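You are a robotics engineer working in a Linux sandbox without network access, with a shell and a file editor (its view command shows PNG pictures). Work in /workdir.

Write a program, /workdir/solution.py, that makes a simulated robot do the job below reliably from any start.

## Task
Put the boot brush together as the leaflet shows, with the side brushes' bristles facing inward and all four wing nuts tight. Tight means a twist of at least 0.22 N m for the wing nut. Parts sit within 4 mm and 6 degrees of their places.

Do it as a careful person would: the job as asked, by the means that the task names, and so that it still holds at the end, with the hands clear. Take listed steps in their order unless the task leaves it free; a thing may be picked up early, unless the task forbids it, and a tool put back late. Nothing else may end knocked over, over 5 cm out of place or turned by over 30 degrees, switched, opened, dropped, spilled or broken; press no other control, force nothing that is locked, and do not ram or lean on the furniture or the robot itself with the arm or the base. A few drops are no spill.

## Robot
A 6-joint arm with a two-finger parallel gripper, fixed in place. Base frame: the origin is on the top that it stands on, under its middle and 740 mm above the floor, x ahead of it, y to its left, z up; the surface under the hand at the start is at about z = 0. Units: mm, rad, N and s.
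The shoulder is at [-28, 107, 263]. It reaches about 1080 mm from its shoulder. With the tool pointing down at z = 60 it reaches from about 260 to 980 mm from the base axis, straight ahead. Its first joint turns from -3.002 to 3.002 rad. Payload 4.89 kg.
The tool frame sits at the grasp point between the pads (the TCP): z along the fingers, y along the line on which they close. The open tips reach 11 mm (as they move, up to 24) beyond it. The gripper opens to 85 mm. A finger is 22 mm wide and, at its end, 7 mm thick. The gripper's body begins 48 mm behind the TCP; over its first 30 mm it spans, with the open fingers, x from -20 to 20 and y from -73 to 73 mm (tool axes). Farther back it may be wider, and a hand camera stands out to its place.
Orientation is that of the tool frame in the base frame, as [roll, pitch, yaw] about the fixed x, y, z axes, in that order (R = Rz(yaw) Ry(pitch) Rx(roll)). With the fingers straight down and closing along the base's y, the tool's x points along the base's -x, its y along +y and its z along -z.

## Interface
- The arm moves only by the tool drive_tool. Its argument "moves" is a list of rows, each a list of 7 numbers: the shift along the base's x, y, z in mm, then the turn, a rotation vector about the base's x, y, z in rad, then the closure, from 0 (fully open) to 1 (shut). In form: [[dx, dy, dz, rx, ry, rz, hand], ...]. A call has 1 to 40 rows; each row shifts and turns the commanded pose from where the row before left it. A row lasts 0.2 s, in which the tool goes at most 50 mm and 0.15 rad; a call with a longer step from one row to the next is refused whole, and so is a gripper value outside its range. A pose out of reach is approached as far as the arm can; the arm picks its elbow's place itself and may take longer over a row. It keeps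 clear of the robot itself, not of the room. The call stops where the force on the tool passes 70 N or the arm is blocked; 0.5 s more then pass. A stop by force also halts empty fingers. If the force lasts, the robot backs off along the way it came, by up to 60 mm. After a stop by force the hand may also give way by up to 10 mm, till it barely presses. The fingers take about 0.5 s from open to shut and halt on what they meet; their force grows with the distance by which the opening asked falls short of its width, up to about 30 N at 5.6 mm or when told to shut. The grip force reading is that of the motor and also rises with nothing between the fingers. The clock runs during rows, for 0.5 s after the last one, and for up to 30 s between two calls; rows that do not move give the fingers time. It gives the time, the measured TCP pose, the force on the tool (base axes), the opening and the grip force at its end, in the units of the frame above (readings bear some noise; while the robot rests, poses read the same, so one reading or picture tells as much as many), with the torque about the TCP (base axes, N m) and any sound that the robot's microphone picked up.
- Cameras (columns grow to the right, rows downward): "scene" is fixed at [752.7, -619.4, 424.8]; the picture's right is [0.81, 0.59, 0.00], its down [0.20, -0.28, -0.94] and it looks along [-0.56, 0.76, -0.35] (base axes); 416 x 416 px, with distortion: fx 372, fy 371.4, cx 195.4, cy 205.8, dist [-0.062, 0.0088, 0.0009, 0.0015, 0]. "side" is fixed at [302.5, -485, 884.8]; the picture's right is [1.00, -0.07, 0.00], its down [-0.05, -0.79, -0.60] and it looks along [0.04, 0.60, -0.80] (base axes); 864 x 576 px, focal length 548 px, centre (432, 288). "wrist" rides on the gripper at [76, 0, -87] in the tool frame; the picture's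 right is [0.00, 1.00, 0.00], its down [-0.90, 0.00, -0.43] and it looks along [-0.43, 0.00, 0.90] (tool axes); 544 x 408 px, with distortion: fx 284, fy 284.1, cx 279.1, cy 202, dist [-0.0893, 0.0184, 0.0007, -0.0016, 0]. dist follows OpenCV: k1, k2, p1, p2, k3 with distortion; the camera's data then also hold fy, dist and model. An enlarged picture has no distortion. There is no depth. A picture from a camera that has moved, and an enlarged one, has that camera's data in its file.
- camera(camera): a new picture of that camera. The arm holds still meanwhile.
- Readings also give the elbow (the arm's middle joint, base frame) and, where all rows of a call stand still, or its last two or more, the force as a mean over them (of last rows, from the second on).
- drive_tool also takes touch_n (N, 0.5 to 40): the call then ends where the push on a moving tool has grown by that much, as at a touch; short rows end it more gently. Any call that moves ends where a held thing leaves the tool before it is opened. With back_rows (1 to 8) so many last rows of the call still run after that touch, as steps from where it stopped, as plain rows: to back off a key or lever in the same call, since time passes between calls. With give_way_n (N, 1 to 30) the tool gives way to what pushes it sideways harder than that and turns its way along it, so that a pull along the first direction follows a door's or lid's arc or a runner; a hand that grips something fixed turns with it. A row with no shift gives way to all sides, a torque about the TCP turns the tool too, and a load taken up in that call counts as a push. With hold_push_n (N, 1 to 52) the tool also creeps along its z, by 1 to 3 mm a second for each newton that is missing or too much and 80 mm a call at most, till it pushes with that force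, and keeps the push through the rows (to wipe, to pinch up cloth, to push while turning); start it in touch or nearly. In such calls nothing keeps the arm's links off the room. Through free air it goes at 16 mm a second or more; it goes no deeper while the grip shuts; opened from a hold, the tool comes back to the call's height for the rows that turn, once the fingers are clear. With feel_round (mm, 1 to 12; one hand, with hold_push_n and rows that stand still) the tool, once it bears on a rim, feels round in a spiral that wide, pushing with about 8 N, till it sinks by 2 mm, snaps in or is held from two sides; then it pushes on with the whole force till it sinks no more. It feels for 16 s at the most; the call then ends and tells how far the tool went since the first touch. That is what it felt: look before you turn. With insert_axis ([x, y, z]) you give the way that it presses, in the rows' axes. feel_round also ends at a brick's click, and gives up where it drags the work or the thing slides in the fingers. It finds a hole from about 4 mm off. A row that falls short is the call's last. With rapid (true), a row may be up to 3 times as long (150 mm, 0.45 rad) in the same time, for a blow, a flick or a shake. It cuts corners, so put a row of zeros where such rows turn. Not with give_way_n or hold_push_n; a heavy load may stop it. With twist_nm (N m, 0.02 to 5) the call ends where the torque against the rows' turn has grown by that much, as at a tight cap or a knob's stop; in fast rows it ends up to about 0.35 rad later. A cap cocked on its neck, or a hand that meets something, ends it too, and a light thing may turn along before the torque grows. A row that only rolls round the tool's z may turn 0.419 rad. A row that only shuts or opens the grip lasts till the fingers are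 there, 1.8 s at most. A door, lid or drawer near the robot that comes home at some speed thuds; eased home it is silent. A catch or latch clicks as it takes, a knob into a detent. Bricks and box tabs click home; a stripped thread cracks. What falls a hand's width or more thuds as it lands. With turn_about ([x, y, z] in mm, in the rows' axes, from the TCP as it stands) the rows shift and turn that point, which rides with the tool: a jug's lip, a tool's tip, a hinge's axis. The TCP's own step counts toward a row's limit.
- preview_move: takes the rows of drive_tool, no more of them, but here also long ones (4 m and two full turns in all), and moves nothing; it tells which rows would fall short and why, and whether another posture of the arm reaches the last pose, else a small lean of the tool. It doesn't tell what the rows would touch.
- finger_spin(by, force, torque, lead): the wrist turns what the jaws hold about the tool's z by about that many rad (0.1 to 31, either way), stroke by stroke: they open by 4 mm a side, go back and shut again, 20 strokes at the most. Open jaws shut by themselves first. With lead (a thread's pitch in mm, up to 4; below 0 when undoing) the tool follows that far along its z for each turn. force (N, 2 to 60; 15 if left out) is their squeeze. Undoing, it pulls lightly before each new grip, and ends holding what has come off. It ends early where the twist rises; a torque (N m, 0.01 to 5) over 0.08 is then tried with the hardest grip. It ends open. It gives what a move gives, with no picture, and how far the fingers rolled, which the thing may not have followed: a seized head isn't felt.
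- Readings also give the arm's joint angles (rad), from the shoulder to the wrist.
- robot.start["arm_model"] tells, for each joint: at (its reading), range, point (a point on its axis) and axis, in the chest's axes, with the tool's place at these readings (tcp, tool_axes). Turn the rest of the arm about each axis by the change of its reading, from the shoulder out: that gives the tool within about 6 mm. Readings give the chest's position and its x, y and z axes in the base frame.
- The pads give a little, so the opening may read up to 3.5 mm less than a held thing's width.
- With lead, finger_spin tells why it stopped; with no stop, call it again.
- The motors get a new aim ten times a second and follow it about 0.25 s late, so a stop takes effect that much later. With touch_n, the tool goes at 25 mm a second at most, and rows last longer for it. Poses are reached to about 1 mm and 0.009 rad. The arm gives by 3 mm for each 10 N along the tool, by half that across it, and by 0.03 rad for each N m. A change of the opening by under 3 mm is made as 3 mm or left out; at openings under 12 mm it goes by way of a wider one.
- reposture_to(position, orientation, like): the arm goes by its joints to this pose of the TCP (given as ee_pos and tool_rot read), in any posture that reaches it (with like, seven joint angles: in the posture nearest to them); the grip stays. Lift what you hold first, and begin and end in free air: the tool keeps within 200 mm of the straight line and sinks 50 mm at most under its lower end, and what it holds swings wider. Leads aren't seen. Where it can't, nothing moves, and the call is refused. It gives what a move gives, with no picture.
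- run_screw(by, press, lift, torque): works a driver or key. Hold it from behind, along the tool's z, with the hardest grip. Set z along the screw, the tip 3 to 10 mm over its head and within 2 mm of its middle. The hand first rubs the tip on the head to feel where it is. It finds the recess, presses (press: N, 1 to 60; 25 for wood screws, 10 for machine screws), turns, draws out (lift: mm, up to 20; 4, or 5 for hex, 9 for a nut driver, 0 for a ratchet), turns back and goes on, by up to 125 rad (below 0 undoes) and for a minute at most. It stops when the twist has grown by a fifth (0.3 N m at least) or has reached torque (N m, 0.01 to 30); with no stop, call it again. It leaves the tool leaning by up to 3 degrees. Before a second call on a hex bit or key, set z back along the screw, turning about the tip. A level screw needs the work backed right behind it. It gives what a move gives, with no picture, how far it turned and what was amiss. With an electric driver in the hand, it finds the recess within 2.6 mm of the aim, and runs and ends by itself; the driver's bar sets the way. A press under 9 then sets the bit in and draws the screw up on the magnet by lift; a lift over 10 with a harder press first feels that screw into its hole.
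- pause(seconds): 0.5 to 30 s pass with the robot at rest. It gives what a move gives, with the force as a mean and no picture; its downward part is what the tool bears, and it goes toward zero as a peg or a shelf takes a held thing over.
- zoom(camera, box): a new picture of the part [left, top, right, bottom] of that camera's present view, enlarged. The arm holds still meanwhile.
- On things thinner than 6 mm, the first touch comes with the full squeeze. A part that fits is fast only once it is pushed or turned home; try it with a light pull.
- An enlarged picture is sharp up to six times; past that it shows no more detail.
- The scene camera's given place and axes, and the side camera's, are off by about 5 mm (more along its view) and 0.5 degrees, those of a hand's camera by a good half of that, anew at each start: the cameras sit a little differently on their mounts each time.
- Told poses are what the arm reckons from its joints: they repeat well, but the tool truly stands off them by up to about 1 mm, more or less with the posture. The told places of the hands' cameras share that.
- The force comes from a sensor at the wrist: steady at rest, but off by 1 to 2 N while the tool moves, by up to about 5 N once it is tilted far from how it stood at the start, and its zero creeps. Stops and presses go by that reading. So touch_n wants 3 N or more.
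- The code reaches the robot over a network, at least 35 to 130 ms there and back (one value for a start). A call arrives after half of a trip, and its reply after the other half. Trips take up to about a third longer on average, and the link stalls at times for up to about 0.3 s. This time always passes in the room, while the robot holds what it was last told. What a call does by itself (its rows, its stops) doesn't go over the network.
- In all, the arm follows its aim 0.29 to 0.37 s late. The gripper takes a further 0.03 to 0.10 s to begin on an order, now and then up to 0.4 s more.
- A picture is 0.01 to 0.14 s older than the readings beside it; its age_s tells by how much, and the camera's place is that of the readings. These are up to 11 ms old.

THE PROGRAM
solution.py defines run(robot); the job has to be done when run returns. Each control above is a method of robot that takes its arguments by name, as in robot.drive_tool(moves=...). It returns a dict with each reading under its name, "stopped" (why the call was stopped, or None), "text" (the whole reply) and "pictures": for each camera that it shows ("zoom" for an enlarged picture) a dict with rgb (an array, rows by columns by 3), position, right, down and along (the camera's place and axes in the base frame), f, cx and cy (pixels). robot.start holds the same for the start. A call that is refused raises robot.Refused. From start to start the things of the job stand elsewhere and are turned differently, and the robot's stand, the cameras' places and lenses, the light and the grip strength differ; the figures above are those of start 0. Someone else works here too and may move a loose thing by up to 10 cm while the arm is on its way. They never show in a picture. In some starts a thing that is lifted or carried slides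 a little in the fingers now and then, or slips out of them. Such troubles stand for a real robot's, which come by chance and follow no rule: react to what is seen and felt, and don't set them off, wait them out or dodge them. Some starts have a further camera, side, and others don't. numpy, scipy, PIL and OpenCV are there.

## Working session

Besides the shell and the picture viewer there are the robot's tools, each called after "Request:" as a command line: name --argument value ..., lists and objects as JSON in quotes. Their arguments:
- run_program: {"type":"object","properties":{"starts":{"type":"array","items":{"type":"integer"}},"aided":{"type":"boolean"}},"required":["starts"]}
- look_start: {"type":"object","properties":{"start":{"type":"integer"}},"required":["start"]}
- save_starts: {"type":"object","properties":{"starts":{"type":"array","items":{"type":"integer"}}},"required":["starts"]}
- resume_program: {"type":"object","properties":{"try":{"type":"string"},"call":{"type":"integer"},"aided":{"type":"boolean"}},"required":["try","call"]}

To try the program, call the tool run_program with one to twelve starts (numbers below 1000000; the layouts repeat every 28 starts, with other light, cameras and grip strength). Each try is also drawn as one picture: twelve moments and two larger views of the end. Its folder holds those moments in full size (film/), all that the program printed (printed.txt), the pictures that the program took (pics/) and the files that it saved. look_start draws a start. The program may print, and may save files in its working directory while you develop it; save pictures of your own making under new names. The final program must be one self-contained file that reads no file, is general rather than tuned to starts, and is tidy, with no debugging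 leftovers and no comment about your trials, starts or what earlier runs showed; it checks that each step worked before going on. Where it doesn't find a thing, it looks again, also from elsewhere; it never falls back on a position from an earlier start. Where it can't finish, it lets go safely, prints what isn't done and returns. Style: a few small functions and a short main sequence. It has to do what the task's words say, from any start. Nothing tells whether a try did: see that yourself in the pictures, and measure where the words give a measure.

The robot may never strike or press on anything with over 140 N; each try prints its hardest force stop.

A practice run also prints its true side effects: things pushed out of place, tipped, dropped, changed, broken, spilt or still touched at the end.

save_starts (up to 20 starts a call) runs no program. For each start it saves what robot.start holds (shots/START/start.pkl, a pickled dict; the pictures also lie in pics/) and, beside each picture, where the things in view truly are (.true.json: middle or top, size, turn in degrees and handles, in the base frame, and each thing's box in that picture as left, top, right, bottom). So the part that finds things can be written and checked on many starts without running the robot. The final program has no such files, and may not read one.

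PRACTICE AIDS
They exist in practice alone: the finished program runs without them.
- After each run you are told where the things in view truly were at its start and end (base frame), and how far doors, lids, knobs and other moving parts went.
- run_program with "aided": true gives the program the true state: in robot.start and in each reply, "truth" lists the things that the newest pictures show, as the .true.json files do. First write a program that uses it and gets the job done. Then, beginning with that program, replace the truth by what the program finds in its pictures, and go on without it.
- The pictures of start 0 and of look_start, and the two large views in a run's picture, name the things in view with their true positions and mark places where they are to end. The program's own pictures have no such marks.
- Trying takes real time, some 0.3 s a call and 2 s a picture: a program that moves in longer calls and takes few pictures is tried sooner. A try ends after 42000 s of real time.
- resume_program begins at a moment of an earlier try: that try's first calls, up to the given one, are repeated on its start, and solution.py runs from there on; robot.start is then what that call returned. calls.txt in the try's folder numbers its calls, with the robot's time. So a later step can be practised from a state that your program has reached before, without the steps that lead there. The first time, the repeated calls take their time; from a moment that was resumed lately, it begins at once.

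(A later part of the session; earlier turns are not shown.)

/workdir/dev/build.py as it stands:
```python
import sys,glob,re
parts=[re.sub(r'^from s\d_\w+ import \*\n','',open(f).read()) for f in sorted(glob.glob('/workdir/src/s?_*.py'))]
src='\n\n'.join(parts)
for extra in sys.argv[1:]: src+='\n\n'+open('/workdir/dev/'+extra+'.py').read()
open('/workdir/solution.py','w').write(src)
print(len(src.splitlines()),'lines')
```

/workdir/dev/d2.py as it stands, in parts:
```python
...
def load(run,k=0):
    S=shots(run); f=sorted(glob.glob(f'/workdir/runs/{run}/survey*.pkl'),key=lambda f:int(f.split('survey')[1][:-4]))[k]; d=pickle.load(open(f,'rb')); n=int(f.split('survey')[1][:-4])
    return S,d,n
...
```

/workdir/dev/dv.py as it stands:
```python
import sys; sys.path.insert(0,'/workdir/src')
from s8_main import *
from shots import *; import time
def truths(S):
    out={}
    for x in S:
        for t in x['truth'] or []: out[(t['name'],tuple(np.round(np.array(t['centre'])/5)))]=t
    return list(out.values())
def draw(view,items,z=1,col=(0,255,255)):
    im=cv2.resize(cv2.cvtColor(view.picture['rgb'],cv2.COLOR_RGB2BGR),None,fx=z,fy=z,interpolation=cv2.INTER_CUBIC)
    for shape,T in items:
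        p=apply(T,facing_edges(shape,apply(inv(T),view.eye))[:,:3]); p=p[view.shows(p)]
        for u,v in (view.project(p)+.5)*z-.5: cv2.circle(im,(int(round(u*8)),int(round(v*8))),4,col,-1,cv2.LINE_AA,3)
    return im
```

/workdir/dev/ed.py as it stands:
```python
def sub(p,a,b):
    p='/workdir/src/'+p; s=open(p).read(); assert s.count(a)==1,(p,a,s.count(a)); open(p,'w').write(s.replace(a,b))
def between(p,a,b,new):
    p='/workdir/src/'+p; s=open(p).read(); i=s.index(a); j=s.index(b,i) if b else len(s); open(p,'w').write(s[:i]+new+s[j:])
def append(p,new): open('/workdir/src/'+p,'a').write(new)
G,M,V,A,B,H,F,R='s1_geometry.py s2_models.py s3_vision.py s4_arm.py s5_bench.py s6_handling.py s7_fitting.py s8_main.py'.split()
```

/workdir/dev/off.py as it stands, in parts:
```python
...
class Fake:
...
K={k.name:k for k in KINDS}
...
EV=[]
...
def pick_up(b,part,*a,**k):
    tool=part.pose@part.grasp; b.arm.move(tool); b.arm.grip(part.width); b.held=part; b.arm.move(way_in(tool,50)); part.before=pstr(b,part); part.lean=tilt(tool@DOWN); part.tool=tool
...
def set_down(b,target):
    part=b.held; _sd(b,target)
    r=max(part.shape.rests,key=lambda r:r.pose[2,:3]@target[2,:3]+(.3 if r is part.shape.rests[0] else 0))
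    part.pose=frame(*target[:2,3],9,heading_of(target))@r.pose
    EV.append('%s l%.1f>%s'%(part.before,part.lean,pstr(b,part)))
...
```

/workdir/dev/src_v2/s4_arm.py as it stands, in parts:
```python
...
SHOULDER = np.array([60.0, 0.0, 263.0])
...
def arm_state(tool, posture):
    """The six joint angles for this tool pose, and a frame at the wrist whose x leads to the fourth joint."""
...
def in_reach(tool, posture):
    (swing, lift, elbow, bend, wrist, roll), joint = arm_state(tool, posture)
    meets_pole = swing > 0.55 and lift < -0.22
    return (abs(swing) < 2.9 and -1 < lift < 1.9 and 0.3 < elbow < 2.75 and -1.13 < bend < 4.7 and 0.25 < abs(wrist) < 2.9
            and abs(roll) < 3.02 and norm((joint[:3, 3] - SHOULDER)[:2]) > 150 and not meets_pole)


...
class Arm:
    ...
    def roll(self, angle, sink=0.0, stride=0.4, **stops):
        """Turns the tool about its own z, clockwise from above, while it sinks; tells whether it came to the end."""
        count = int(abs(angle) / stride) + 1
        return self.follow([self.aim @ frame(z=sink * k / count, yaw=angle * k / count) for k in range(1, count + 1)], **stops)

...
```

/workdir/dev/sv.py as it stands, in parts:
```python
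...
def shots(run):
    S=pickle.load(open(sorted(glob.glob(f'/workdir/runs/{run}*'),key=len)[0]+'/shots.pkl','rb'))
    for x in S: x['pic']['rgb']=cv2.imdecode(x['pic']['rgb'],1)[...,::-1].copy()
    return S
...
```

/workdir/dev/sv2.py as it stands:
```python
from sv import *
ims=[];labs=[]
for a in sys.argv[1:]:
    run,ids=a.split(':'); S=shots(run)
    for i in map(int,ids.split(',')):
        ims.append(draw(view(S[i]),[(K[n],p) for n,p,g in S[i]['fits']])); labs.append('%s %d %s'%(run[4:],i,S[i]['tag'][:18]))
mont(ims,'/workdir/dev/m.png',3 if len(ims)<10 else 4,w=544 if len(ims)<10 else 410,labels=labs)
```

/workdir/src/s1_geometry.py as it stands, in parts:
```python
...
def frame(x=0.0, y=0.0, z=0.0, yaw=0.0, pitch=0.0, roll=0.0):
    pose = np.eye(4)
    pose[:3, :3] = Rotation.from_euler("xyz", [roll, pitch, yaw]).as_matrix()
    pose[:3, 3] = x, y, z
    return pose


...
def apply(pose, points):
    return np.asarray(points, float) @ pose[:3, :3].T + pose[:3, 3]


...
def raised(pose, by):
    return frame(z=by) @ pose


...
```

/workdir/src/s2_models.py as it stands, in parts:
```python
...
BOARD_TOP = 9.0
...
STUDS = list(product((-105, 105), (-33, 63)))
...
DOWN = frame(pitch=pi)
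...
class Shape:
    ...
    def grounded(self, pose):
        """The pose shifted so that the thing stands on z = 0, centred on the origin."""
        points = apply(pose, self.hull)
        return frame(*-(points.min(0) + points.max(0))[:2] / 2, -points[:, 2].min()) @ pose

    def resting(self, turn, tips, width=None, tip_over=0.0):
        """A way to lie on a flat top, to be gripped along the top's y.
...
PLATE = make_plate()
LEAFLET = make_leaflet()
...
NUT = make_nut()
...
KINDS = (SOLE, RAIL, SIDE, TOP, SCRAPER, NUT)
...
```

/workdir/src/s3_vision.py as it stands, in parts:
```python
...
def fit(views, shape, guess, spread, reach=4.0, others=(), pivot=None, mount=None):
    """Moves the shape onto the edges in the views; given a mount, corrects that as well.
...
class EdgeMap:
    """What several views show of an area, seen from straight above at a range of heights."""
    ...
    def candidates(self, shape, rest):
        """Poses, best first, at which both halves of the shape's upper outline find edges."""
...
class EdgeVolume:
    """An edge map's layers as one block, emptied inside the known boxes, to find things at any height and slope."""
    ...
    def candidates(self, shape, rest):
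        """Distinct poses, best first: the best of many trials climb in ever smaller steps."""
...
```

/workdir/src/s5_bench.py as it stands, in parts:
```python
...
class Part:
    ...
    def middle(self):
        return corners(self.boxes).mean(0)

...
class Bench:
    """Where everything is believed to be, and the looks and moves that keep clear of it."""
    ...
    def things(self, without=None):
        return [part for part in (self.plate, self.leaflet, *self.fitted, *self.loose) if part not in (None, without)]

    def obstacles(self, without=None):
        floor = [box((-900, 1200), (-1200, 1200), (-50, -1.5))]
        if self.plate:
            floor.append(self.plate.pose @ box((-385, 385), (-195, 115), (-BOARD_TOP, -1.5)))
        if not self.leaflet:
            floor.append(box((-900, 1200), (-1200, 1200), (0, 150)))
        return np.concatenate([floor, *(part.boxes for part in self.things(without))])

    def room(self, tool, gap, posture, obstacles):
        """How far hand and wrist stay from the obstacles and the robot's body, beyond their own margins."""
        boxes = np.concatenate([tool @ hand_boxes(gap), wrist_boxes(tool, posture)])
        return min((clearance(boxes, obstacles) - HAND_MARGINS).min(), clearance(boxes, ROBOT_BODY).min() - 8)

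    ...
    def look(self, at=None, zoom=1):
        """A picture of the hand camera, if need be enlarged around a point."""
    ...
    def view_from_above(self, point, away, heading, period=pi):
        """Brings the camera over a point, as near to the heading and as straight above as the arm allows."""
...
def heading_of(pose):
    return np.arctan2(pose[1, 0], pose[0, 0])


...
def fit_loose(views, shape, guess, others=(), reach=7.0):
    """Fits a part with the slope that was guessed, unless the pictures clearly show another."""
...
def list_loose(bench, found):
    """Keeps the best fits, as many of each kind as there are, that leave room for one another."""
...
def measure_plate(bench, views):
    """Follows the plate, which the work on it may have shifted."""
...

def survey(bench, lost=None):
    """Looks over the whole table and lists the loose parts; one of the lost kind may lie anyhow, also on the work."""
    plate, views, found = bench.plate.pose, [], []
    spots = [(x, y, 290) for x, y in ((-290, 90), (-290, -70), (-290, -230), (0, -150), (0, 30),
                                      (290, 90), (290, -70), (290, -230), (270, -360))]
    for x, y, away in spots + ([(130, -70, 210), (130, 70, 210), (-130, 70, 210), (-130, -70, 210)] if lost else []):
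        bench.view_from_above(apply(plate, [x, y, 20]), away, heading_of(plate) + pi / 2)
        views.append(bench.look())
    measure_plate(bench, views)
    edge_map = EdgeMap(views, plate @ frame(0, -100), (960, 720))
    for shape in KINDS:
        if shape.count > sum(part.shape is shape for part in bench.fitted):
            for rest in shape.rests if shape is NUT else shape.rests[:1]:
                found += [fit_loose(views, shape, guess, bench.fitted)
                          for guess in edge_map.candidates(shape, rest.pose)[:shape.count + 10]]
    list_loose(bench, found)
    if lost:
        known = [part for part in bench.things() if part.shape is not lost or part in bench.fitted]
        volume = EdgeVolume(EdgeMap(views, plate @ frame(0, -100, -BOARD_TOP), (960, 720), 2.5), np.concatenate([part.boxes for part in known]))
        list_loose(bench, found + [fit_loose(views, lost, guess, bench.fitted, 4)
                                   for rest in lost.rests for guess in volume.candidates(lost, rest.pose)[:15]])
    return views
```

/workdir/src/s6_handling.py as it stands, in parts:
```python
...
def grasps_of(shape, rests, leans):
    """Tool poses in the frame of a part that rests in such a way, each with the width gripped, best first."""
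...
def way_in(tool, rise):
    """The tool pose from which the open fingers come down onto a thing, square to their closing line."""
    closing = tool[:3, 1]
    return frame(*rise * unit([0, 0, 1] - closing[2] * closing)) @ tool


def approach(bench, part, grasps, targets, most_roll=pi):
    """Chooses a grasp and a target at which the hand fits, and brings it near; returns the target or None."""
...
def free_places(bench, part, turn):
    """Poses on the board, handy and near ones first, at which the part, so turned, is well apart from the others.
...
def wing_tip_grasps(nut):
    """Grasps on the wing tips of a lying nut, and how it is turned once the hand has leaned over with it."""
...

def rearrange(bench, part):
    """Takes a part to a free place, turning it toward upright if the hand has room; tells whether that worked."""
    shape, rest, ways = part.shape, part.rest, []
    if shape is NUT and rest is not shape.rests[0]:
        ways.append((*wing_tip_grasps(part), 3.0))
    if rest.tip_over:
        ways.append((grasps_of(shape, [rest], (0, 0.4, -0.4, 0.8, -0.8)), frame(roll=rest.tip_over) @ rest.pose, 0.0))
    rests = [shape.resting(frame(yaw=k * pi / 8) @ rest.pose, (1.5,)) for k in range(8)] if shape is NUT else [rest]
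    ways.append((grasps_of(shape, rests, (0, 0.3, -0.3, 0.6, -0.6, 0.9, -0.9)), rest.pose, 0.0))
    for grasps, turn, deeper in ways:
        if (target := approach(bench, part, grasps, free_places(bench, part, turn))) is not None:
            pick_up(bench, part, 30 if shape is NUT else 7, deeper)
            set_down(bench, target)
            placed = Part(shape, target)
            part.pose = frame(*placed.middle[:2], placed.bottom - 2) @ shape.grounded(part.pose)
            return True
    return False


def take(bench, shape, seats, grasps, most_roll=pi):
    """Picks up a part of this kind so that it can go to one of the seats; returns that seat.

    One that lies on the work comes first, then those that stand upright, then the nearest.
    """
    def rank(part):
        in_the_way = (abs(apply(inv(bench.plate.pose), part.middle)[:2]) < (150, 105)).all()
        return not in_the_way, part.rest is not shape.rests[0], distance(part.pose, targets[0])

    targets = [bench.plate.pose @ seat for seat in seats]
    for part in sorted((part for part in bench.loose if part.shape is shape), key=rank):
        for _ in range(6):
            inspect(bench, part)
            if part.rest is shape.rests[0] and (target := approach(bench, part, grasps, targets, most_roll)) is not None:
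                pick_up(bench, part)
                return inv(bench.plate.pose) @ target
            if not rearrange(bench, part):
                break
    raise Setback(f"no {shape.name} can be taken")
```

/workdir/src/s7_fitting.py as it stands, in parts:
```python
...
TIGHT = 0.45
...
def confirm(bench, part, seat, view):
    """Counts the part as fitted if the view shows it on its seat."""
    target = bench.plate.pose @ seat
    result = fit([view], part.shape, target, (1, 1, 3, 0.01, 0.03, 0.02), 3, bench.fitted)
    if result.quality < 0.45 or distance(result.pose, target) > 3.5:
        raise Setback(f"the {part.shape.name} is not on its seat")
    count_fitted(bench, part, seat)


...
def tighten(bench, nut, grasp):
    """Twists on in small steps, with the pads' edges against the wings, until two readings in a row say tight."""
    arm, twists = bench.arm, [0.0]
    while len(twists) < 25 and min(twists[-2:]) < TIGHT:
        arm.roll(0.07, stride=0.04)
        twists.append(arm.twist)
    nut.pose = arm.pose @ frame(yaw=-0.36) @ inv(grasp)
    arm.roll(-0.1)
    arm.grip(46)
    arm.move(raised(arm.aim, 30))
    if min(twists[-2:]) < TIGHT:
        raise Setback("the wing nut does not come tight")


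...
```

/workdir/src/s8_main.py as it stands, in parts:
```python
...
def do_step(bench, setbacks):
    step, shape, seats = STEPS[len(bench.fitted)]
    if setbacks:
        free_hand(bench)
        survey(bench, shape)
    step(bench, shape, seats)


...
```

```bash
cd /workdir; grep -n "confirm" runs/019_start8/log.txt runs/019_start17/log.txt runs/017_start19/log.txt | grep "wing nut" | cut -c1-200; grep -n "tighten" runs/019_start8/log.txt | head -20 | cut -c1-220
```

```text
runs/019_start8/log.txt:166: 826.7 fit wing nut [77] q 0.47 d [ 0.78  0.23  0.38 -0.01  1.37 -0.36] ['confirm', 'fit_nut']
runs/019_start8/log.txt:192:1032.5 fit wing nut [86] q 0.43 d [ 0.89 -0.52 -1.34 -0.01  1.15 -0.21] ['confirm', 'fit_nut']
runs/019_start8/log.txt:193:1032.5 SETBACK the wing nut is not on its seat confirm/fit_nut/do_step/<lambda>/persist/assemble/_run_code/
runs/019_start8/log.txt:254:1330.0 fit wing nut [127] q 0.41 d [-0.63 -0.01  0.47 -0.02 -0.9   0.19] ['confirm', 'fit_nut']
runs/019_start8/log.txt:255:1330.0 SETBACK the wing nut is not on its seat confirm/fit_nut/do_step/<lambda>/persist/assemble/_run_code/
runs/019_start8/log.txt:267:1431.8 fit wing nut [143] q 0.41 d [-0.54  0.22  0.38 -0.02 -0.87  0.25] ['confirm', 'fit_nut']
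runs/019_start8/log.txt:268:1431.8 SETBACK the wing nut is not on its seat confirm/fit_nut/do_step/<lambda>/persist/assemble/_run_code/
runs/019_start8/log.txt:280:1534.5 fit wing nut [159] q 0.40 d [-0.57  0.02  0.66  0.01 -0.81  0.08] ['confirm', 'fit_nut']
runs/019_start8/log.txt:281:1534.5 SETBACK the wing nut is not on its seat confirm/fit_nut/do_step/<lambda>/persist/assemble/_run_code/
runs/019_start8/log.txt:313:1768.0 fit wing nut [193] q 0.40 d [-0.67  0.04  0.13 -0.01 -0.7   0.1 ] ['confirm', 'fit_nut']
runs/019_start8/log.txt:314:1768.0 SETBACK the wing nut is not on its seat confirm/fit_nut/do_step/<lambda>/persist/assemble/_run_code/
runs/019_start17/log.txt:169: 867.1 fit wing nut [87] q 0.41 d [ 0.3  -0.81  0.36  0.11  0.58  0.09] ['confirm', 'fit_nut']
runs/019_start17/log.txt:170: 867.1 SETBACK the wing nut is not on its seat confirm/fit_nut/do_step/<lambda>/persist/assemble/_run_code/
runs/019_start17/log.txt:182: 964.9 fit wing nut [103] q 0.46 d [-0.41  0.51  0.24 -0.12 -1.03 -0.09] ['confirm', 'fit_nut']
runs/019_start17/log.txt:218:1284.4 fit wing nut [128] q 0.36 d [ 0.68 -0.69 -0.51  0.11  0.25  0.47] ['confirm', 'fit_nut']
runs/019_start17/log.txt:219:1284.4 SETBACK the wing nut is not on its seat confirm/fit_nut/do_step/<lambda>/persist/assemble/_run_code/
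runs/019_start17/log.txt:231:1401.8 fit wing nut [144] q 0.46 d [ 0.32 -0.66  0.27  0.09  1.07 -0.34] ['confirm', 'fit_nut']
runs/019_start17/log.txt:259:1635.2 fit wing nut [155] q 0.49 d [ 0.34 -0.67 -0.74  0.04  0.85 -0.42] ['confirm', 'fit_nut']
runs/017_start19/log.txt:35: 752.5 fit wing nut [16] q 0.78 d [-0.71 -0.17 -0.15  0.    0.4   3.8 ] ['confirm', 'confirm']
runs/017_start19/log.txt:66: 915.0 fit wing nut [22] q 0.74 d [-0.79 -0.04 -0.27  0.01  0.06  3.35] ['confirm', 'confirm']
runs/017_start19/log.txt:99:1073.1 fit wing nut [28] q 0.76 d [-0.95  0.   -0.44  0.12  0.16  3.73] ['confirm', 'confirm']
runs/017_start19/log.txt:131:1233.9 fit wing nut [34] q 0.73 d [-0.56 -0.21 -0.45  0.1   0.18  3.45] ['confirm', 'confirm']
163: 821.2 #524 drive_tool {} ->  [231.0, 281.2, 145.9] F [0.3, 0.3, -0.4] M [-0.17, 0.01, 0.44] gap 16.3  roll/tighten/fit_nut/do_step/<lambda>/persist/assemble/_run_
164: 822.4 #525 drive_tool {} ->  [231.0, 281.2, 145.9] F [-0.3, -0.3, 0.7] M [-0.13, -0.06, 0.45] gap 16.3  roll/tighten/fit_nut/do_step/<lambda>/persist/assemble/_run_
165: 823.6 #526 drive_tool {} ->  [231.0, 281.2, 145.9] F [-0.6, -0.9, 0.1] M [0.2, -0.25, 0.49] gap 16.3  roll/tighten/fit_nut/do_step/<lambda>/persist/assemble/_run_
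190:1028.2 #657 drive_tool {} ->  [298.3, 348.9, 145.7] F [0.5, 0.0, -0.6] M [-0.02, 0.07, 0.49] gap 16.3  roll/tighten/fit_nut/do_step/<lambda>/persist/assemble/_run_
191:1029.3 #658 drive_tool {} ->  [298.2, 348.9, 145.7] F [-0.7, 0.7, 0.9] M [-0.35, 0.05, 0.49] gap 16.3  roll/tighten/fit_nut/do_step/<lambda>/persist/assemble/_run_
252:1325.8 #859 drive_tool {} ->  [310.5, 351.1, 144.1] F [0.4, 0.6, 0.4] M [-0.24, 0.03, 0.88] gap 16.6  roll/tighten/fit_nut/do_step/<lambda>/persist/assemble/_run_
253:1326.9 #860 drive_tool {} ->  [310.4, 351.6, 144.0] F [-0.3, 1.2, 0.7] M [-0.01, -0.05, 1.08] gap 18.9  roll/tighten/fit_nut/do_step/<lambda>/persist/assemble/_run_
265:1427.5 #923 drive_tool {} ->  [310.2, 350.9, 146.0] F [0.9, -0.1, 0.5] M [-0.11, 0.04, 0.9] gap 17.0  roll/tighten/fit_nut/do_step/<lambda>/persist/assemble/_run_
266:1428.7 #924 drive_tool {} ->  [310.2, 351.4, 145.9] F [0.0, 0.8, -0.3] M [-0.05, -0.03, 1.23] gap 18.9  roll/tighten/fit_nut/do_step/<lambda>/persist/assemble/_run_
278:1530.2 #987 drive_tool {} ->  [310.3, 351.1, 146.1] F [0.3, 0.4, 0.9] M [-0.36, -0.03, 0.9] gap 17.0  roll/tighten/fit_nut/do_step/<lambda>/persist/assemble/_run_
279:1531.4 #988 drive_tool {} ->  [310.2, 351.3, 146.1] F [0.6, 0.9, 0.6] M [-0.21, 0.02, 1.2] gap 19.2  roll/tighten/fit_nut/do_step/<lambda>/persist/assemble/_run_
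311:1763.6 #1129 drive_tool {} ->  [310.1, 351.1, 145.1] F [0.8, -0.5, 0.5] M [0.05, 0.13, 0.82] gap 17.0  roll/tighten/fit_nut/do_step/<lambda>/persist/assemble/_run_
312:1764.8 #1130 drive_tool {} ->  [310.2, 351.4, 145.0] F [0.2, 0.9, 1.6] M [-0.3, -0.01, 1.16] gap 18.9  roll/tighten/fit_nut/do_step/<lambda>/persist/assemble/_run_
```

```bash
cd /workdir; sed -n '260,273p' runs/019_start17/log.txt | cut -c1-260; grep -n "preview" runs/019_start17/log.txt | cut -c1-230 | head; cd dev; cat sv.py tru.py; python3 - <<'E'
from sv import *
S=shots('019_start17')
for i in range(156,160): print(i,S[i]['tag'],S[i]['pose'][:3,3].round())
E
```

```text
1635.2 FITTED wing nut call 1038 real 2697
1645.6 INSPECT wing(-329,-218,-9.9|-145|90) shots 156
1645.6 REARRANGE wing(-329,-218,-9.9|-145|90) False gap None -> wing(-329,-218,-9.9|-145|90)
1645.6 SETBACK no wing nut can be taken take/fit_nut/do_step/<lambda>/persist/assemble/_run_code/_ru
1654.1 #1046 drive_tool {'touch_n': 20} ->  [89.2, 192.0, 139.4] F [-0.1, 0.2, -1.6] M [-0.14, 0.03, 0.02] gap 50.8  free_hand/do_step/<lambda>/persist/assemble/_run_code/_run_m
1657.5 #1047 drive_tool {'touch_n': 20} ->  [89.4, 191.8, 188.8] F [0.0, -0.3, -1.6] M [-0.1, 0.05, -0.02] gap 50.8  free_hand/do_step/<lambda>/persist/assemble/_run_code/_run_m
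1708.2 fit plate [158, 159, 160, 161, 162, 163, 164, 165, 166, 167, 168, 169, 170] q 0.73 d [ 0.35  0.22 -0.06 -0.    0.   -0.  ] ['measure_plate', 'survey']
1708.2 fit plate [158, 159, 160, 161, 162, 163, 164, 165, 166, 167, 168, 169, 170] q 0.73 d [ 0.35  0.22 -0.06 -0.    0.   -0.01] ['measure_plate', 'survey']
1708.2 fit plate [158, 159, 160, 161, 162, 163, 164, 165, 166, 167, 168, 169, 170] q 0.73 d [ 0.35  0.22 -0.06 -0.    0.   -0.  ] ['measure_plate', 'survey']
1708.2 SURVEY shots 158 cpu 74 wing(-329,-217,-9.3|-145|89)
1747.6 INSPECT wing(-329,-218,-9.0|-146|90) shots 171
1747.6 REARRANGE wing(-329,-218,-9.0|-146|90) False gap None -> wing(-329,-218,-9.0|-146|90)
1747.6 SETBACK no wing nut can be taken take/fit_nut/do_step/<lambda>/persist/assemble/_run_code/_ru
1756.0 #1097 drive_tool {'touch_n': 20} ->  [89.2, 191.5, 139.4] F [-0.2, -0.3, -1.7] M [-0.11, 0.02, 0.03] gap 56.0  free_hand/do_step/<lambda>/persist/assemble/_run_code/_run_m
44: 322.3 #182 preview would fall short: row 17, 18, 19, 20, 21, 22 (row 17: joint 4 at its end (1 is at the shoulder); short by 2.0 mm and 0.157 rad; another posture of the
45: 323.4 #185 preview would fall short: row 17, 18, 19, 20, 21, 22, 23 (row 17: joint 4 at its end (1 is at the shoulder); short by 4.0 mm and 0.105 rad; another posture of
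46: 324.6 #188 preview would fall short: row 17, 18, 19, 20, 21, 22, 25, 26 (row 17: joint 4 at its end (1 is at the shoulder); short by 2.0 mm and 0.157 rad; another postur
47: 325.7 #191 preview would fall short: row 17, 18, 19, 20, 21, 22, 23 (row 17: joint 4 at its end (1 is at the shoulder); short by 4.0 mm and 0.105 rad; another posture of
48: 326.8 #194 preview would fall short: row 17, 18, 19, 20, 21, 22, 25, 26, 27 (row 17: joint 4 at its end (1 is at the shoulder); short by 2.0 mm and 0.157 rad; another po
from dv import *
import glob
def shots(run):
    S=pickle.load(open(sorted(glob.glob(f'/workdir/runs/{run}*'),key=len)[0]+'/shots.pkl','rb'))
    for x in S: x['pic']['rgb']=cv2.imdecode(x['pic']['rgb'],1)[...,::-1].copy()
    return S
K={k.name:k for k in (*KINDS,PLATE,LEAFLET)}
def view(x): return View(x['pic'],x['pose'],x['gap'],x['mount'])
if __name__=='__main__':
    S=shots(sys.argv[1]); ids=[int(i) for i in sys.argv[2:]] or range(len(S))
    mont([draw(view(S[i]),[(K[n],p) for n,p,g in S[i]['fits']]) for i in ids],'/workdir/dev/m.png',3 if len(ids)<10 else 4,w=544 if len(ids)<10 else 440,labels=['%d %s'%(i,S[i]['tag'][5:28]) for i in ids])
import json,glob,pickle,numpy as np
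def things(s):
    out={}
    for f in glob.glob(f'/workdir/shots/{s}/pics/*.true.json'):
        for t in json.load(open(f))['things']:
            out[(t['name'],tuple(t['centre']))]=t
    return list(out.values())
if __name__=='__main__':
  for s in range(28):
    T=things(s)
    d=pickle.load(open(f'/workdir/shots/{s}/start.pkl','rb'))
    ps=[t for t in T if 'plate' in t['name']]
    if not ps: print('start',s,[t['name'] for t in T]); continue
    p=ps[0]
    a=np.radians(p['yaw']); R=np.array([[np.cos(a),np.sin(a)],[-np.sin(a),np.cos(a)]])
    print('start',s,p['name'],p['centre'],p['size'],p['yaw'],'ee',d['ee_pos'],list(d['pictures']),len(T))
    for t in sorted(T,key=lambda t:t['name']):
        if t is p: continue
        q=R@(np.array(t['centre'][:2])-p['centre'][:2])
        if s in (2,3,4,5): print('   ',t['name'],q.round(),t['centre'][2],t['size'],(t['yaw']-p['yaw']+180)%360-180,t['tilt'],t['foot_top_z'])
156 look/inspect/inspect/take/fit_nut/do_step/<lambda>/persist/a [ 40. 247. 119.]
157 look/inspect/inspect/take/fit_nut/do_step/<lambda>/persist/a [ 89. 192.  90.]
158 look/survey/survey/do_step/<lambda>/persist/assemble/_run_co [286. 315. 311.]
159 look/survey/survey/do_step/<lambda>/persist/assemble/_run_co [109. 243. 297.]
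```

Request:
look_start --start 17

```text
clock: 0.0
ee_pos: [492.8, 354.7, 336.7]
tool_rot: [-3.142, 0.0, 3.142]
wrist_force: [0.0, 0.0, 0.0]
wrist_torque: [0.0, 0.0, 0.0]
finger_gap: 85.1
grip_force: 0.0
joint angles: [0.445, 0.154, 0.0, 1.686, 1.84, 1.571, 0.445]
elbow: [116.1, 34.0, 683.0]
chest position: [-0.0, 0.1, 263.0]
chest axes: [[1.0, -0.0002, 0.0], [0.0002, 1.0, 0.0], [0.0, 0.0, 1.0]]
pictures: runs/020_start17/pics/000_scene.png, runs/020_start17/pics/000_wrist.png, runs/020_start17/pics/000_side.png
```

View /workdir/runs/020_start17/pics/000_side.png

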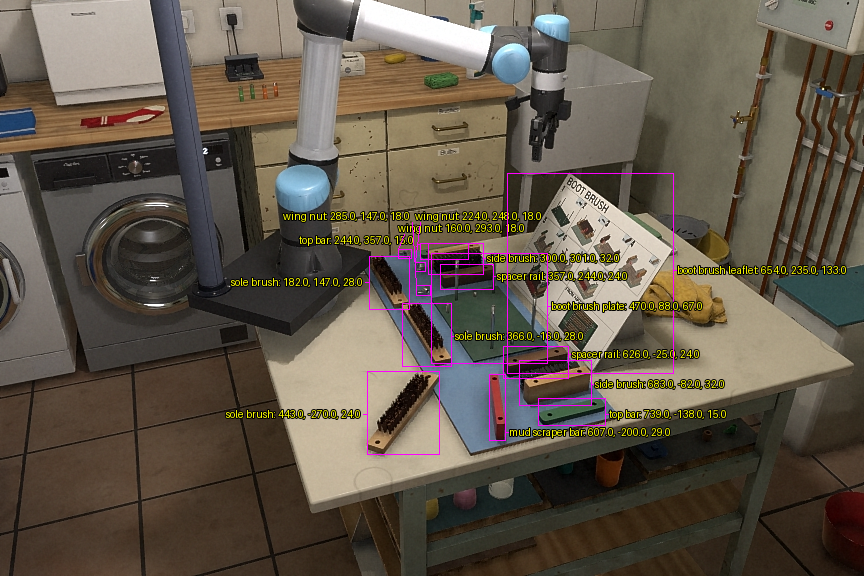

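```bash
cd /workdir/dev; python3 sv2.py 019_start17:156,157,159,160
```

```text
(no output)
```

View /workdir/dev/m.png

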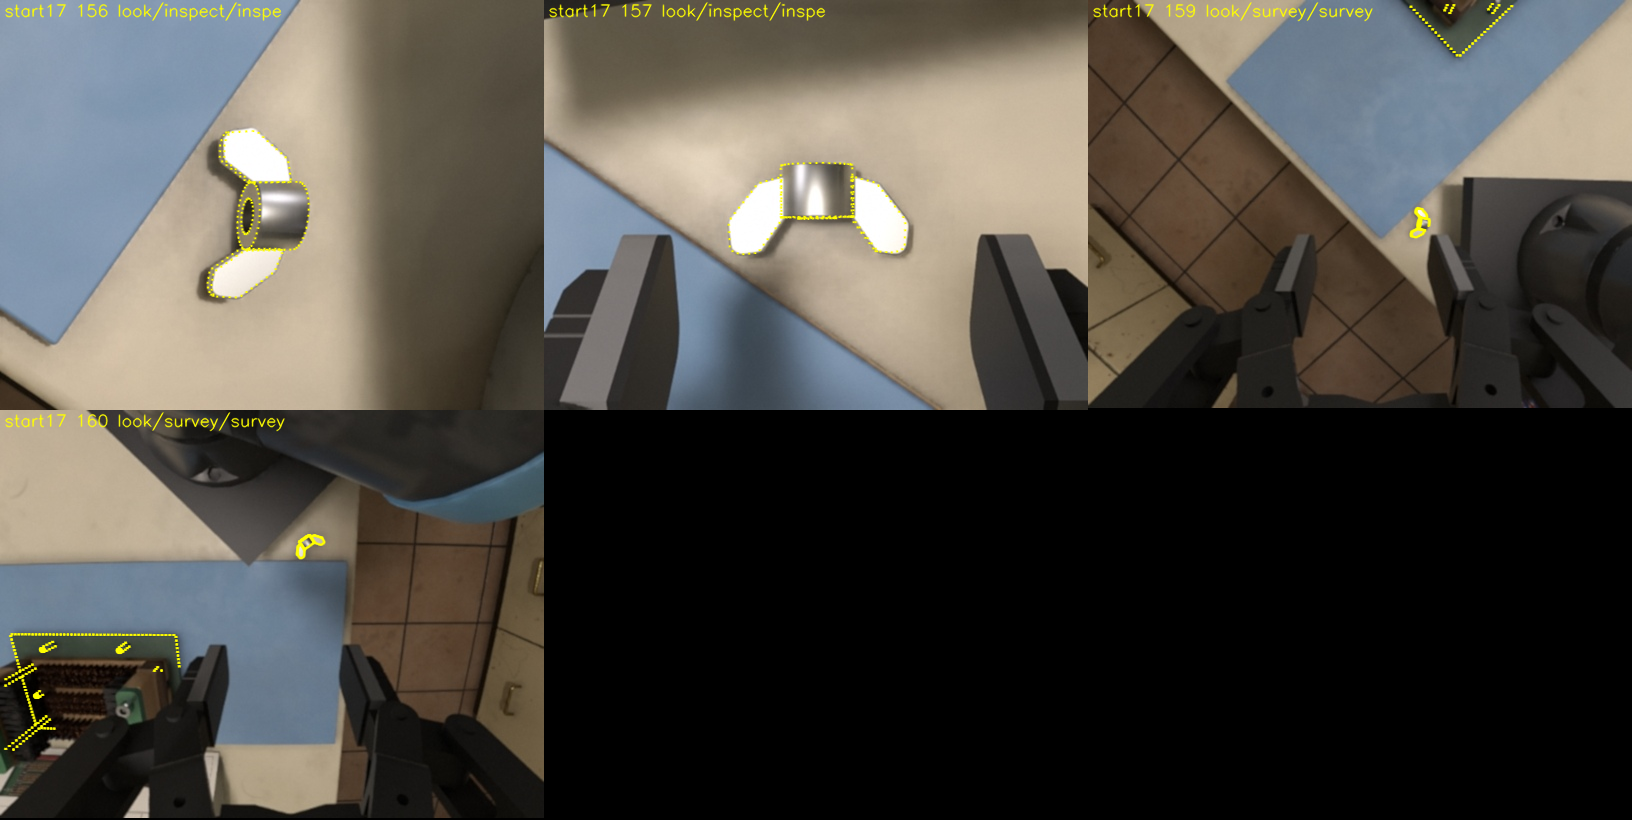

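```bash
cd /workdir; python3 dev/build.py; cd dev; cat > d5.py <<'E'
from off import *
import pickle,collections
d=pickle.load(open('/workdir/runs/019_start17/survey158.pkl','rb'))
b=Bench(Fake()); b.plate=Part(PLATE,d['plate']); b.leaflet=Part(LEAFLET,d['leaflet']); b.loose=[Part(K[n],p) for n,p in d['loose']]; b.fitted=[Part(K[n],p) for n,p in d['fitted']]
nut=b.loose[0]; print(nut.middle,np.degrees(np.arctan2(*nut.pose[1::-1,2])))
obs=b.obstacles(nut)
def why(tool,posture):
    (swing, lift, elbow, bend, wrist, roll), joint = arm_state(tool, posture)
    r=''
    if not -1<lift<1.9: r+='L'
    if not .3<elbow<2.75: r+='E'
    if not -1.13<bend<4.7: r+='B'
    if not .25<abs(wrist)<2.9: r+='W'
    if norm((joint[:3, 3] - SHOULDER)[:2]) <= 150: r+='R'
    if swing > 0.55 and lift < -0.22: r+='P'
    return r or '.'
for post in (1,-1):
  print('posture',post)
  for lean in (0,.2,.4,.6,.8):
    row=[]
    for az in range(0,360,45):
        R=frame(yaw=np.radians(az))@frame(pitch=lean)@frame(yaw=-np.radians(az))
        t=frame(*nut.middle[:2],2)@R@frame(z=22,yaw=pi/2)@DOWN
        row.append('%s/%s/%s %3.0f'%(*(why(raised(t,h),post) for h in (0,60,180)),b.room(t,40,post,obs[2:])))
    print(lean,' | '.join('%-15s'%r for r in row))
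E
python3 d5.py
```

```text
1255 lines
[ 608.2 -200.2   28.5] 168.6311748602427
posture 1
0 ././.  73       | ././.  73       | ././.  73       | ././.  73       | ././.  73       | ././.  73       | ././.  73       | ././.  73      
0.2 ././.  99       | ././.  76       | ././.  53       | ././.  42       | ././.  67       | ././.  86       | ././. 106       | ././. 119      
0.4 ././. 125       | ././.  77       | ././.  28       | ././.  26       | ././.  85       | ././. 110       | ././. 127       | ././. 132      
0.6 ././. 135       | ././.  76       | ././.  -1       | ././.  14       | ././.  80       | ././. 118       | ././. 134       | ././. 143      
0.8 ././. 144       | ././.  78       | ././. -36       | ././.  -1       | ././.  42       | ././. 116       | ././. 142       | ././. 147      
posture -1
0 ././B 106       | ././B 106       | ././B 106       | ././B 106       | ././B 106       | ././B 106       | ././B 106       | ././B 106      
0.2 B/B/B 112       | ././B 106       | ././B  95       | ././.  97       | ././. 102       | ././B 106       | ./B/B 120       | B/B/B 120      
0.4 B/B/. 125       | B/B/B 104       | ././.  62       | ././.  73       | ././.  94       | ././B 115       | B/B/B 127       | B/B/. 132      
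0.6 ././. 135       | B/B/B 101       | ././.  28       | ././.  47       | ././.  90       | ././. 118       | B/B/. 134       | ././. 143      
0.8 E/E/E 144       | B/B/.  78       | ././.  11       | ././.  18       | ././.  90       | ././. 116       | ././. 142       | E/E/E 147      
```

```bash
cd /workdir/dev; sed -i 's/nut=b.loose\[0\]/nut=[p for p in b.loose if p.shape is NUT][0]/' d5.py; python3 d5.py
```

```text
[ 84.6 166.8   8.1] 79.53790076875309
posture 1
0 E/E/L -117      | E/E/L -117      | E/E/L -117      | E/E/L -117      | E/E/L -117      | E/E/L -117      | E/E/L -117      | E/E/L -117     
0.2 E/E/L -111      | E/EP/P -84      | E/EP/P -75      | E/EP/P -91      | LE/EP/LP -139   | LER/LER/LR -31  | LER/LER/LR -33  | LER/LER/LR -82 
0.4 E/E/. -76       | E/E/P -29       | E/E/P -15       | E/E/P -39       | EB/E/EP -112    | LER/LER/LER -61 | LER/LER/LR -66  | LER/LER/LR -85 
0.6 E/E/. -29       | ././P  -1       | ././P  14       | E/./P  -1       | E/E/EP -63      | LERP/LERP/LERP -79 | LER/LER/LR -90  | LER/LER/LR -124
0.8 ././. -18       | ././.   6       | ././.  16       | ././.  -0       | E/E/EP -51      | LERP/LERP/LERP -97 | LER/LER/LR -90  | E/E/L -136     
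posture -1
0 ././.  -8       | ././.  -8       | ././.  -8       | ././.  -8       | ././.  -8       | ././.  -8       | ././.  -8       | ././.  -8      
0.2 ././. -14       | ././.  -4       | ././.   2       | ././.  -4       | ././P -14       | ER/ER/R -32     | ER/ER/BR -33    | ER/ER/R -26    
0.4 ././. -22       | ././.  -3       | ././.  14       | ././.  -3       | ././. -22       | ER/ER/R -61     | ER/ER/BR -66    | ER/ER/BR -47   
0.6 ././B -27       | ././B  -1       | ././B  14       | ././.  -1       | ././. -35       | ER/ERP/RP -79   | ER/ER/EBR -90   | R/ER/ER -62    
0.8 ././B -58       | ././B   6       | ././B  16       | ././.  -0       | ././. -51       | ER/ER/RP -97    | ER/ER/ER -90    | ././. -62      
```

```bash
cd /workdir/dev; cat > d6.py <<'E'
from off import *
import off,pickle,collections
d=pickle.load(open('/workdir/runs/019_start17/survey158.pkl','rb'))
b=Bench(Fake()); b.plate=Part(PLATE,d['plate']); b.leaflet=Part(LEAFLET,d['leaflet']); b.loose=[Part(K[n],p) for n,p in d['loose']]; b.fitted=[Part(K[n],p) for n,p in d['fitted']]
nut=[p for p in b.loose if p.shape is NUT][0]
obs=b.obstacles(nut)
rest=nut.rest
rests = [NUT.resting(frame(yaw=k * pi / 8) @ rest.pose, (1.5,)) for k in range(8)]
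for name,gr in (('tip',wing_tip_grasps(nut)[0]),('any',grasps_of(NUT, rests, (0, 0.3, -0.3, 0.6, -0.6, 0.9, -0.9)))):
  for post in (1,-1):
    for g,w in gr:
        tool=nut.pose@g
        reach=[bool(in_reach(way_in(tool,r),post)) for r in (0,60,max(60,200-tool[2,3]))]
        rooms=[round(float(b.room(way_in(tool,r),gap,post,obs)),1) for r,gap in zip((0,0,25,50),(w,w+6,w+6,w+6))]
        if sum(reach)>=2 and min(rooms)>-8: print(name,post,round(w),'axis',tool[:3,2].round(2),'x',tool[:3,0].round(2),reach,rooms,arm_state(tool,post)[0].round(2))
E
python3 d6.py
```

```text
tip -1 41 axis [-0.1 -0.2 -1. ] x [ 0.2  1.  -0.2] [True, True, True] [-3.4, -5.0, 3.4, 3.3] [ 0.7  0.5  2.5 -0.3 -1.7 -0.6]
tip -1 41 axis [-0.1 -0.3 -0.9] x [ 0.2  0.9 -0.3] [True, True, True] [-2.9, -4.6, 7.6, 7.5] [ 0.8  0.6  2.3 -0.5 -1.7 -0.5]
any 1 34 axis [ 0.5 -0.5 -0.7] x [ 0.3 -0.7  0.7] [True, True, True] [-4.2, -3.4, 2.7, -0.1] [ 1.5  0.5  2.6  2.5  2.2 -0.4]
any 1 34 axis [ 0.5 -0.5 -0.7] x [-0.3  0.7 -0.7] [True, True, True] [-4.2, -3.4, 2.7, -0.1] [1.5 0.5 2.6 2.5 2.2 2.7]
any 1 39 axis [ 0.3 -0.6 -0.7] x [ 0.  -0.8  0.6] [True, True, True] [-4.1, -4.2, 11.1, 9.8] [ 1.3  0.4  2.6  2.5  2.  -0.2]
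any 1 39 axis [ 0.3 -0.6 -0.7] x [-0.   0.8 -0.6] [True, True, False] [-4.1, -4.2, 11.1, 9.8] [1.3 0.4 2.6 2.5 2.  2.9]
any 1 39 axis [-0.1 -0.5 -0.9] x [-0.6 -0.7  0.5] [True, True, False] [-2.7, -2.7, 7.4, 10.8] [1.  0.3 2.7 2.5 1.8 0.1]
any 1 40 axis [ 0.1 -0.6 -0.8] x [-0.3 -0.8  0.5] [True, True, True] [-4.0, -4.1, 12.4, 13.6] [ 1.2  0.4  2.6  2.5  1.9 -0. ]
any 1 34 axis [ 0.6 -0.7 -0.5] x [ 0.1 -0.5  0.9] [True, True, True] [-3.8, -3.2, 6.3, 3.4] [ 1.6  0.6  2.4  2.1  2.2 -0.2]
any 1 34 axis [-0.5 -0.5 -0.8] x [-0.7 -0.3  0.6] [True, True, True] [-1.9, -2.7, 1.7, 6.7] [0.7 0.4 2.6 2.2 1.6 0.2]
any 1 34 axis [-0.5 -0.5 -0.8] x [ 0.7  0.3 -0.6] [True, True, True] [-1.9, -2.7, 1.7, 6.7] [ 0.7  0.4  2.6  2.2  1.6 -2.9]
any 1 39 axis [ 0.3 -0.8 -0.5] x [-0.1 -0.6  0.8] [True, True, True] [-3.9, -4.2, 13.7, 12.3] [ 1.4  0.6  2.4  2.   2.1 -0. ]
any 1 39 axis [-0.2 -0.7 -0.7] x [-0.5 -0.5  0.7] [True, True, True] [-2.9, -3.1, 10.1, 13.5] [0.9 0.5 2.5 2.1 1.8 0.1]
any 1 39 axis [-0.2 -0.7 -0.7] x [ 0.5  0.5 -0.7] [True, True, True] [-6.2, -6.2, 10.1, 13.5] [ 0.9  0.5  2.5  2.1  1.8 -3. ]
any 1 40 axis [ 0.  -0.8 -0.6] x [-0.3 -0.6  0.8] [True, True, True] [-4.1, -4.3, 14.9, 16.2] [1.2 0.5 2.4 2.1 1.9 0.1]
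any -1 39 axis [ 0.3 -0.3 -0.9] x [ 0.1 -0.9  0.4] [True, True, True] [-4.2, -4.2, 8.8, 7.4] [ 1.2  0.6  2.3 -0.4 -2.   2.7]
any -1 39 axis [ 0.3 -0.3 -0.9] x [-0.1  0.9 -0.4] [True, True, True] [-4.2, -4.2, 8.8, 7.4] [ 1.2  0.6  2.3 -0.4 -2.  -0.5]
any -1 39 axis [ 0.1 -0.3 -0.9] x [-0.6 -0.8  0.2] [False, True, True] [-5.8, -6.2, -2.6, 0.8] [ 1.   0.6  2.4 -0.4 -1.8 -3.1]
any -1 39 axis [ 0.1 -0.3 -0.9] x [ 0.6  0.8 -0.2] [True, True, True] [-5.8, -6.2, -2.6, 0.8] [ 1.   0.6  2.4 -0.4 -1.8  0.1]
any -1 40 axis [ 0.2 -0.3 -0.9] x [ 0.2  0.9 -0.3] [True, True, True] [-4.0, -4.0, 10.5, 11.7] [ 1.1  0.6  2.4 -0.4 -1.9 -0.2]
any -1 34 axis [ 0.5 -0.5 -0.7] x [ 0.3 -0.7  0.7] [True, True, False] [-4.2, -3.4, 2.7, -0.1] [ 1.5  0.9  2.1 -0.7 -2.2  2.7]
any -1 34 axis [ 0.5 -0.5 -0.7] x [-0.3  0.7 -0.7] [True, True, False] [-4.2, -3.4, 2.7, -0.1] [ 1.5  0.9  2.1 -0.7 -2.2 -0.4]
any -1 39 axis [ 0.3 -0.6 -0.7] x [ 0.  -0.8  0.6] [True, True, False] [-4.1, -4.2, 11.1, 9.8] [ 1.3  0.9  2.1 -0.7 -2.   2.9]
any -1 39 axis [ 0.3 -0.6 -0.7] x [-0.   0.8 -0.6] [True, True, False] [-4.1, -4.2, 11.1, 9.8] [ 1.3  0.9  2.1 -0.7 -2.  -0.2]
any -1 39 axis [-0.1 -0.5 -0.9] x [ 0.6  0.7 -0.5] [True, True, False] [-2.7, -2.7, 7.4, 10.8] [ 1.   0.8  2.2 -0.7 -1.8  0.1]
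any -1 40 axis [ 0.1 -0.6 -0.8] x [ 0.3  0.8 -0.5] [True, True, False] [-4.0, -4.1, 12.4, 13.6] [ 1.2  0.8  2.1 -0.7 -1.9 -0. ]
any -1 34 axis [-0.5 -0.5 -0.8] x [-0.7 -0.3  0.6] [True, True, False] [-1.9, -2.7, 1.7, 6.7] [ 0.7  0.9  2.1 -0.8 -1.6 -2.9]
any -1 34 axis [-0.5 -0.5 -0.8] x [ 0.7  0.3 -0.6] [True, True, False] [-1.9, -2.7, 1.7, 6.7] [ 0.7  0.9  2.1 -0.8 -1.6  0.2]
any -1 39 axis [-0.2 -0.7 -0.7] x [-0.5 -0.5  0.7] [True, True, False] [-2.9, -3.1, 10.1, 13.5] [ 0.9  1.   2.  -0.9 -1.8 -3. ]
any -1 39 axis [-0.2 -0.7 -0.7] x [ 0.5  0.5 -0.7] [True, True, False] [-6.2, -6.2, 10.1, 13.5] [ 0.9  1.   2.  -0.9 -1.8  0.1]
```

```bash
cd /workdir/dev; cat > p1.py <<'E'
from ed import *
between(H,'def rearrange(','def take(','''def ways_to_move(part):
    """Grasps, the part's turn when it is set down and how much deeper to feel: first those that stand it up."""
    shape, rest = part.shape, part.rest
    if shape is NUT and rest is not shape.rests[0]:
        yield *wing_tip_grasps(part), 3.0
    if rest.tip_over:
        yield grasps_of(shape, [rest], (0, 0.4, -0.4, 0.8, -0.8)), frame(roll=rest.tip_over) @ rest.pose, 0.0
    turns = [frame(yaw=k * pi / 8) @ rest.pose for k in range(8 if shape is NUT else 1)]
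    square = [shape.resting(turn, (1.5,)) for turn in turns] if shape is NUT else [rest]
    yield grasps_of(shape, square, (0, 0.3, -0.3, 0.6, -0.6, 0.9, -0.9)), rest.pose, 0.0
    height = apply(rest.pose, shape.hull)[:, 2].max()
    for slant in (0.25, 0.45):
        slanted = [shape.resting(frame(roll=roll) @ turn, (0.5 * height, 0.68 * height)) for roll in (-slant, slant) for turn in turns]
        yield grasps_of(shape, slanted, (0, 0.3, -0.3)), rest.pose, 0.0


def rearrange(bench, part):
    """Takes a part to a free place, turning it toward upright if the hand has room; tells whether that worked."""
    for grasps, turn, deeper in ways_to_move(part):
        if (target := approach(bench, part, grasps, free_places(bench, part, turn))) is not None:
            pick_up(bench, part, 30, deeper)
            set_down(bench, target)
            placed = Part(part.shape, target)
            part.pose = frame(*placed.middle[:2], placed.bottom - 2) @ part.shape.grounded(part.pose)
            return True
    return False


''')
between(B,'def survey(',None,'''def look_over(bench, spots, period):
    """Views of spots in the plate's frame, each given with a distance and a heading."""
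    plate, views = bench.plate.pose, []
    for *spot, away, heading in spots:
        bench.view_from_above(apply(plate, spot), away, heading_of(plate) + heading, period)
        views.append(bench.look())
    return views


def survey(bench, lost=None, seats=()):
    """Looks over the whole table and lists the loose parts; one of the lost kind may lie anyhow, or be on a seat."""
    spots = ((-290, 90), (-290, -70), (-290, -230), (0, -150), (0, 30), (290, 90), (290, -70), (290, -230), (270, -360))
    views, found = look_over(bench, [(x, y, 20, 290, pi / 2) for x, y in spots], pi), []
    if lost:
        views += look_over(bench, [(x, 1.5 * y - 8, 90, 160, np.sign(-y) * pi / 2) for x, y in STUDS], 2 * pi)
    measure_plate(bench, views)
    plate = bench.plate.pose
    edge_map = EdgeMap(views, plate @ frame(0, -100), (960, 720))
    for shape in KINDS:
        if shape.count > sum(part.shape is shape for part in bench.fitted):
            for rest in shape.rests if shape is NUT else shape.rests[:1]:
                found += [fit_loose(views, shape, guess, bench.fitted)
                          for guess in edge_map.candidates(shape, rest.pose)[:shape.count + 10]]
    list_loose(bench, found)
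    if lost:
        known = np.concatenate([part.boxes for part in bench.things() if part.shape is not lost or part in bench.fitted])
        volume = EdgeVolume(EdgeMap(views, plate @ frame(0, -100, -BOARD_TOP), (960, 720), 2.5), known)
        guesses = [raised(plate @ seat, rise) for seat in seats for rise in (0, 6)]
        guesses += [guess for rest in lost.rests for guess in volume.candidates(lost, rest.pose)[:15]]
        list_loose(bench, found + [fit_loose(views, lost, guess, bench.fitted, 4) for guess in guesses])
    return views
''')
sub(R,'survey(bench, shape)','survey(bench, shape, seats)')
sub(F,'''    result = fit([view], part.shape, target, (1, 1, 3, 0.01, 0.03, 0.02), 3, bench.fitted)
''','''    fits = (fit([view], part.shape, target @ frame(yaw=yaw), (1, 1, 3, 0.01, 0.03, 0.03), 3, bench.fitted)
            for yaw in (np.arange(-3, 4) / 10 if part.shape is NUT else [0]))
    result = max(fits, key=lambda f: f.quality)
''')
sub(F,'''    arm, twists = bench.arm, [0.0]
    while len(twists) < 25 and min(twists[-2:]) < TIGHT:
        arm.roll(0.07, stride=0.04)
        twists.append(arm.twist)
    nut.pose = arm.pose @ frame(yaw=-0.36) @ inv(grasp)
''','''    arm, twists = bench.arm, [0.0, bench.arm.twist]
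    while len(twists) < 25 and min(twists[-2:]) < TIGHT:
        arm.roll(0.07 if twists[-1] < TIGHT else 0.02, stride=0.04)
        twists.append(arm.twist)
    nut.pose = arm.pose @ frame(yaw=-0.48) @ inv(grasp)
''')
E
python3 p1.py; cd ..; python3 dev/build.py; cd dev; cat > d6.py <<'E'
from off import *
import off,pickle,collections
d=pickle.load(open('/workdir/runs/019_start17/survey158.pkl','rb'))
b=Bench(Fake()); b.plate=Part(PLATE,d['plate']); b.leaflet=Part(LEAFLET,d['leaflet']); b.loose=[Part(K[n],p) for n,p in d['loose']]; b.fitted=[Part(K[n],p) for n,p in d['fitted']]
nut=[p for p in b.loose if p.shape is NUT][0]
t=time.time(); print(rearrange(b,nut),EV,time.time()-t,nut.width,nut.tool.round(2),b.arm.posture)
E
python3 d6.py; python3 off.py 5 17
```

```text
1275 lines
True ['wing(-329,-217|-145|89) l0.4>wing(-280,-34|0|89)'] 1.1507294178009033 39.96536458948546 [[  0.2  -1.    0.1  84.5]
 [ -0.9  -0.2  -0.4 178.7]
 [  0.4  -0.   -0.9  33.9]
 [  0.    0.    0.    1. ]] -1
5 15s flips 2 FAIL no sole brush can be taken: ['sole(0,-148|0|0)']; wing(-179,-101|-169|89) l0.1>wing(-242,-47|145|0); wing(-347,-76|122|89) l0.2>wing(-322,-47|145|0); wing(-296,-227|-89|89) l0.2>wing(-282,-47|145|0); wing(-394,-66|91|89) l0.6>wing(-320,-34|0|89); wing(-320,-43|0|89) l0.1>wing(-323,-45|79|0); mud (270,-90|0|0) lean 0.6
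17 6s flips 6 wing(-172,-89|-61|89) l0.2>wing(-203,-45|79|0); wing(-287,-60|-6|89) l0.0>wing(-288,-37|44|89); wing(-281,-44|44|89) l0.2>wing(-283,-45|79|0); wing(-329,-217|-146|89) l0.9>wing(-280,-56|180|89); wing(-280,-51|180|89) l0.2>wing(-283,-45|100|0); wing(-365,-73|29|89) l0.2>wing(-322,8|145|0)
```

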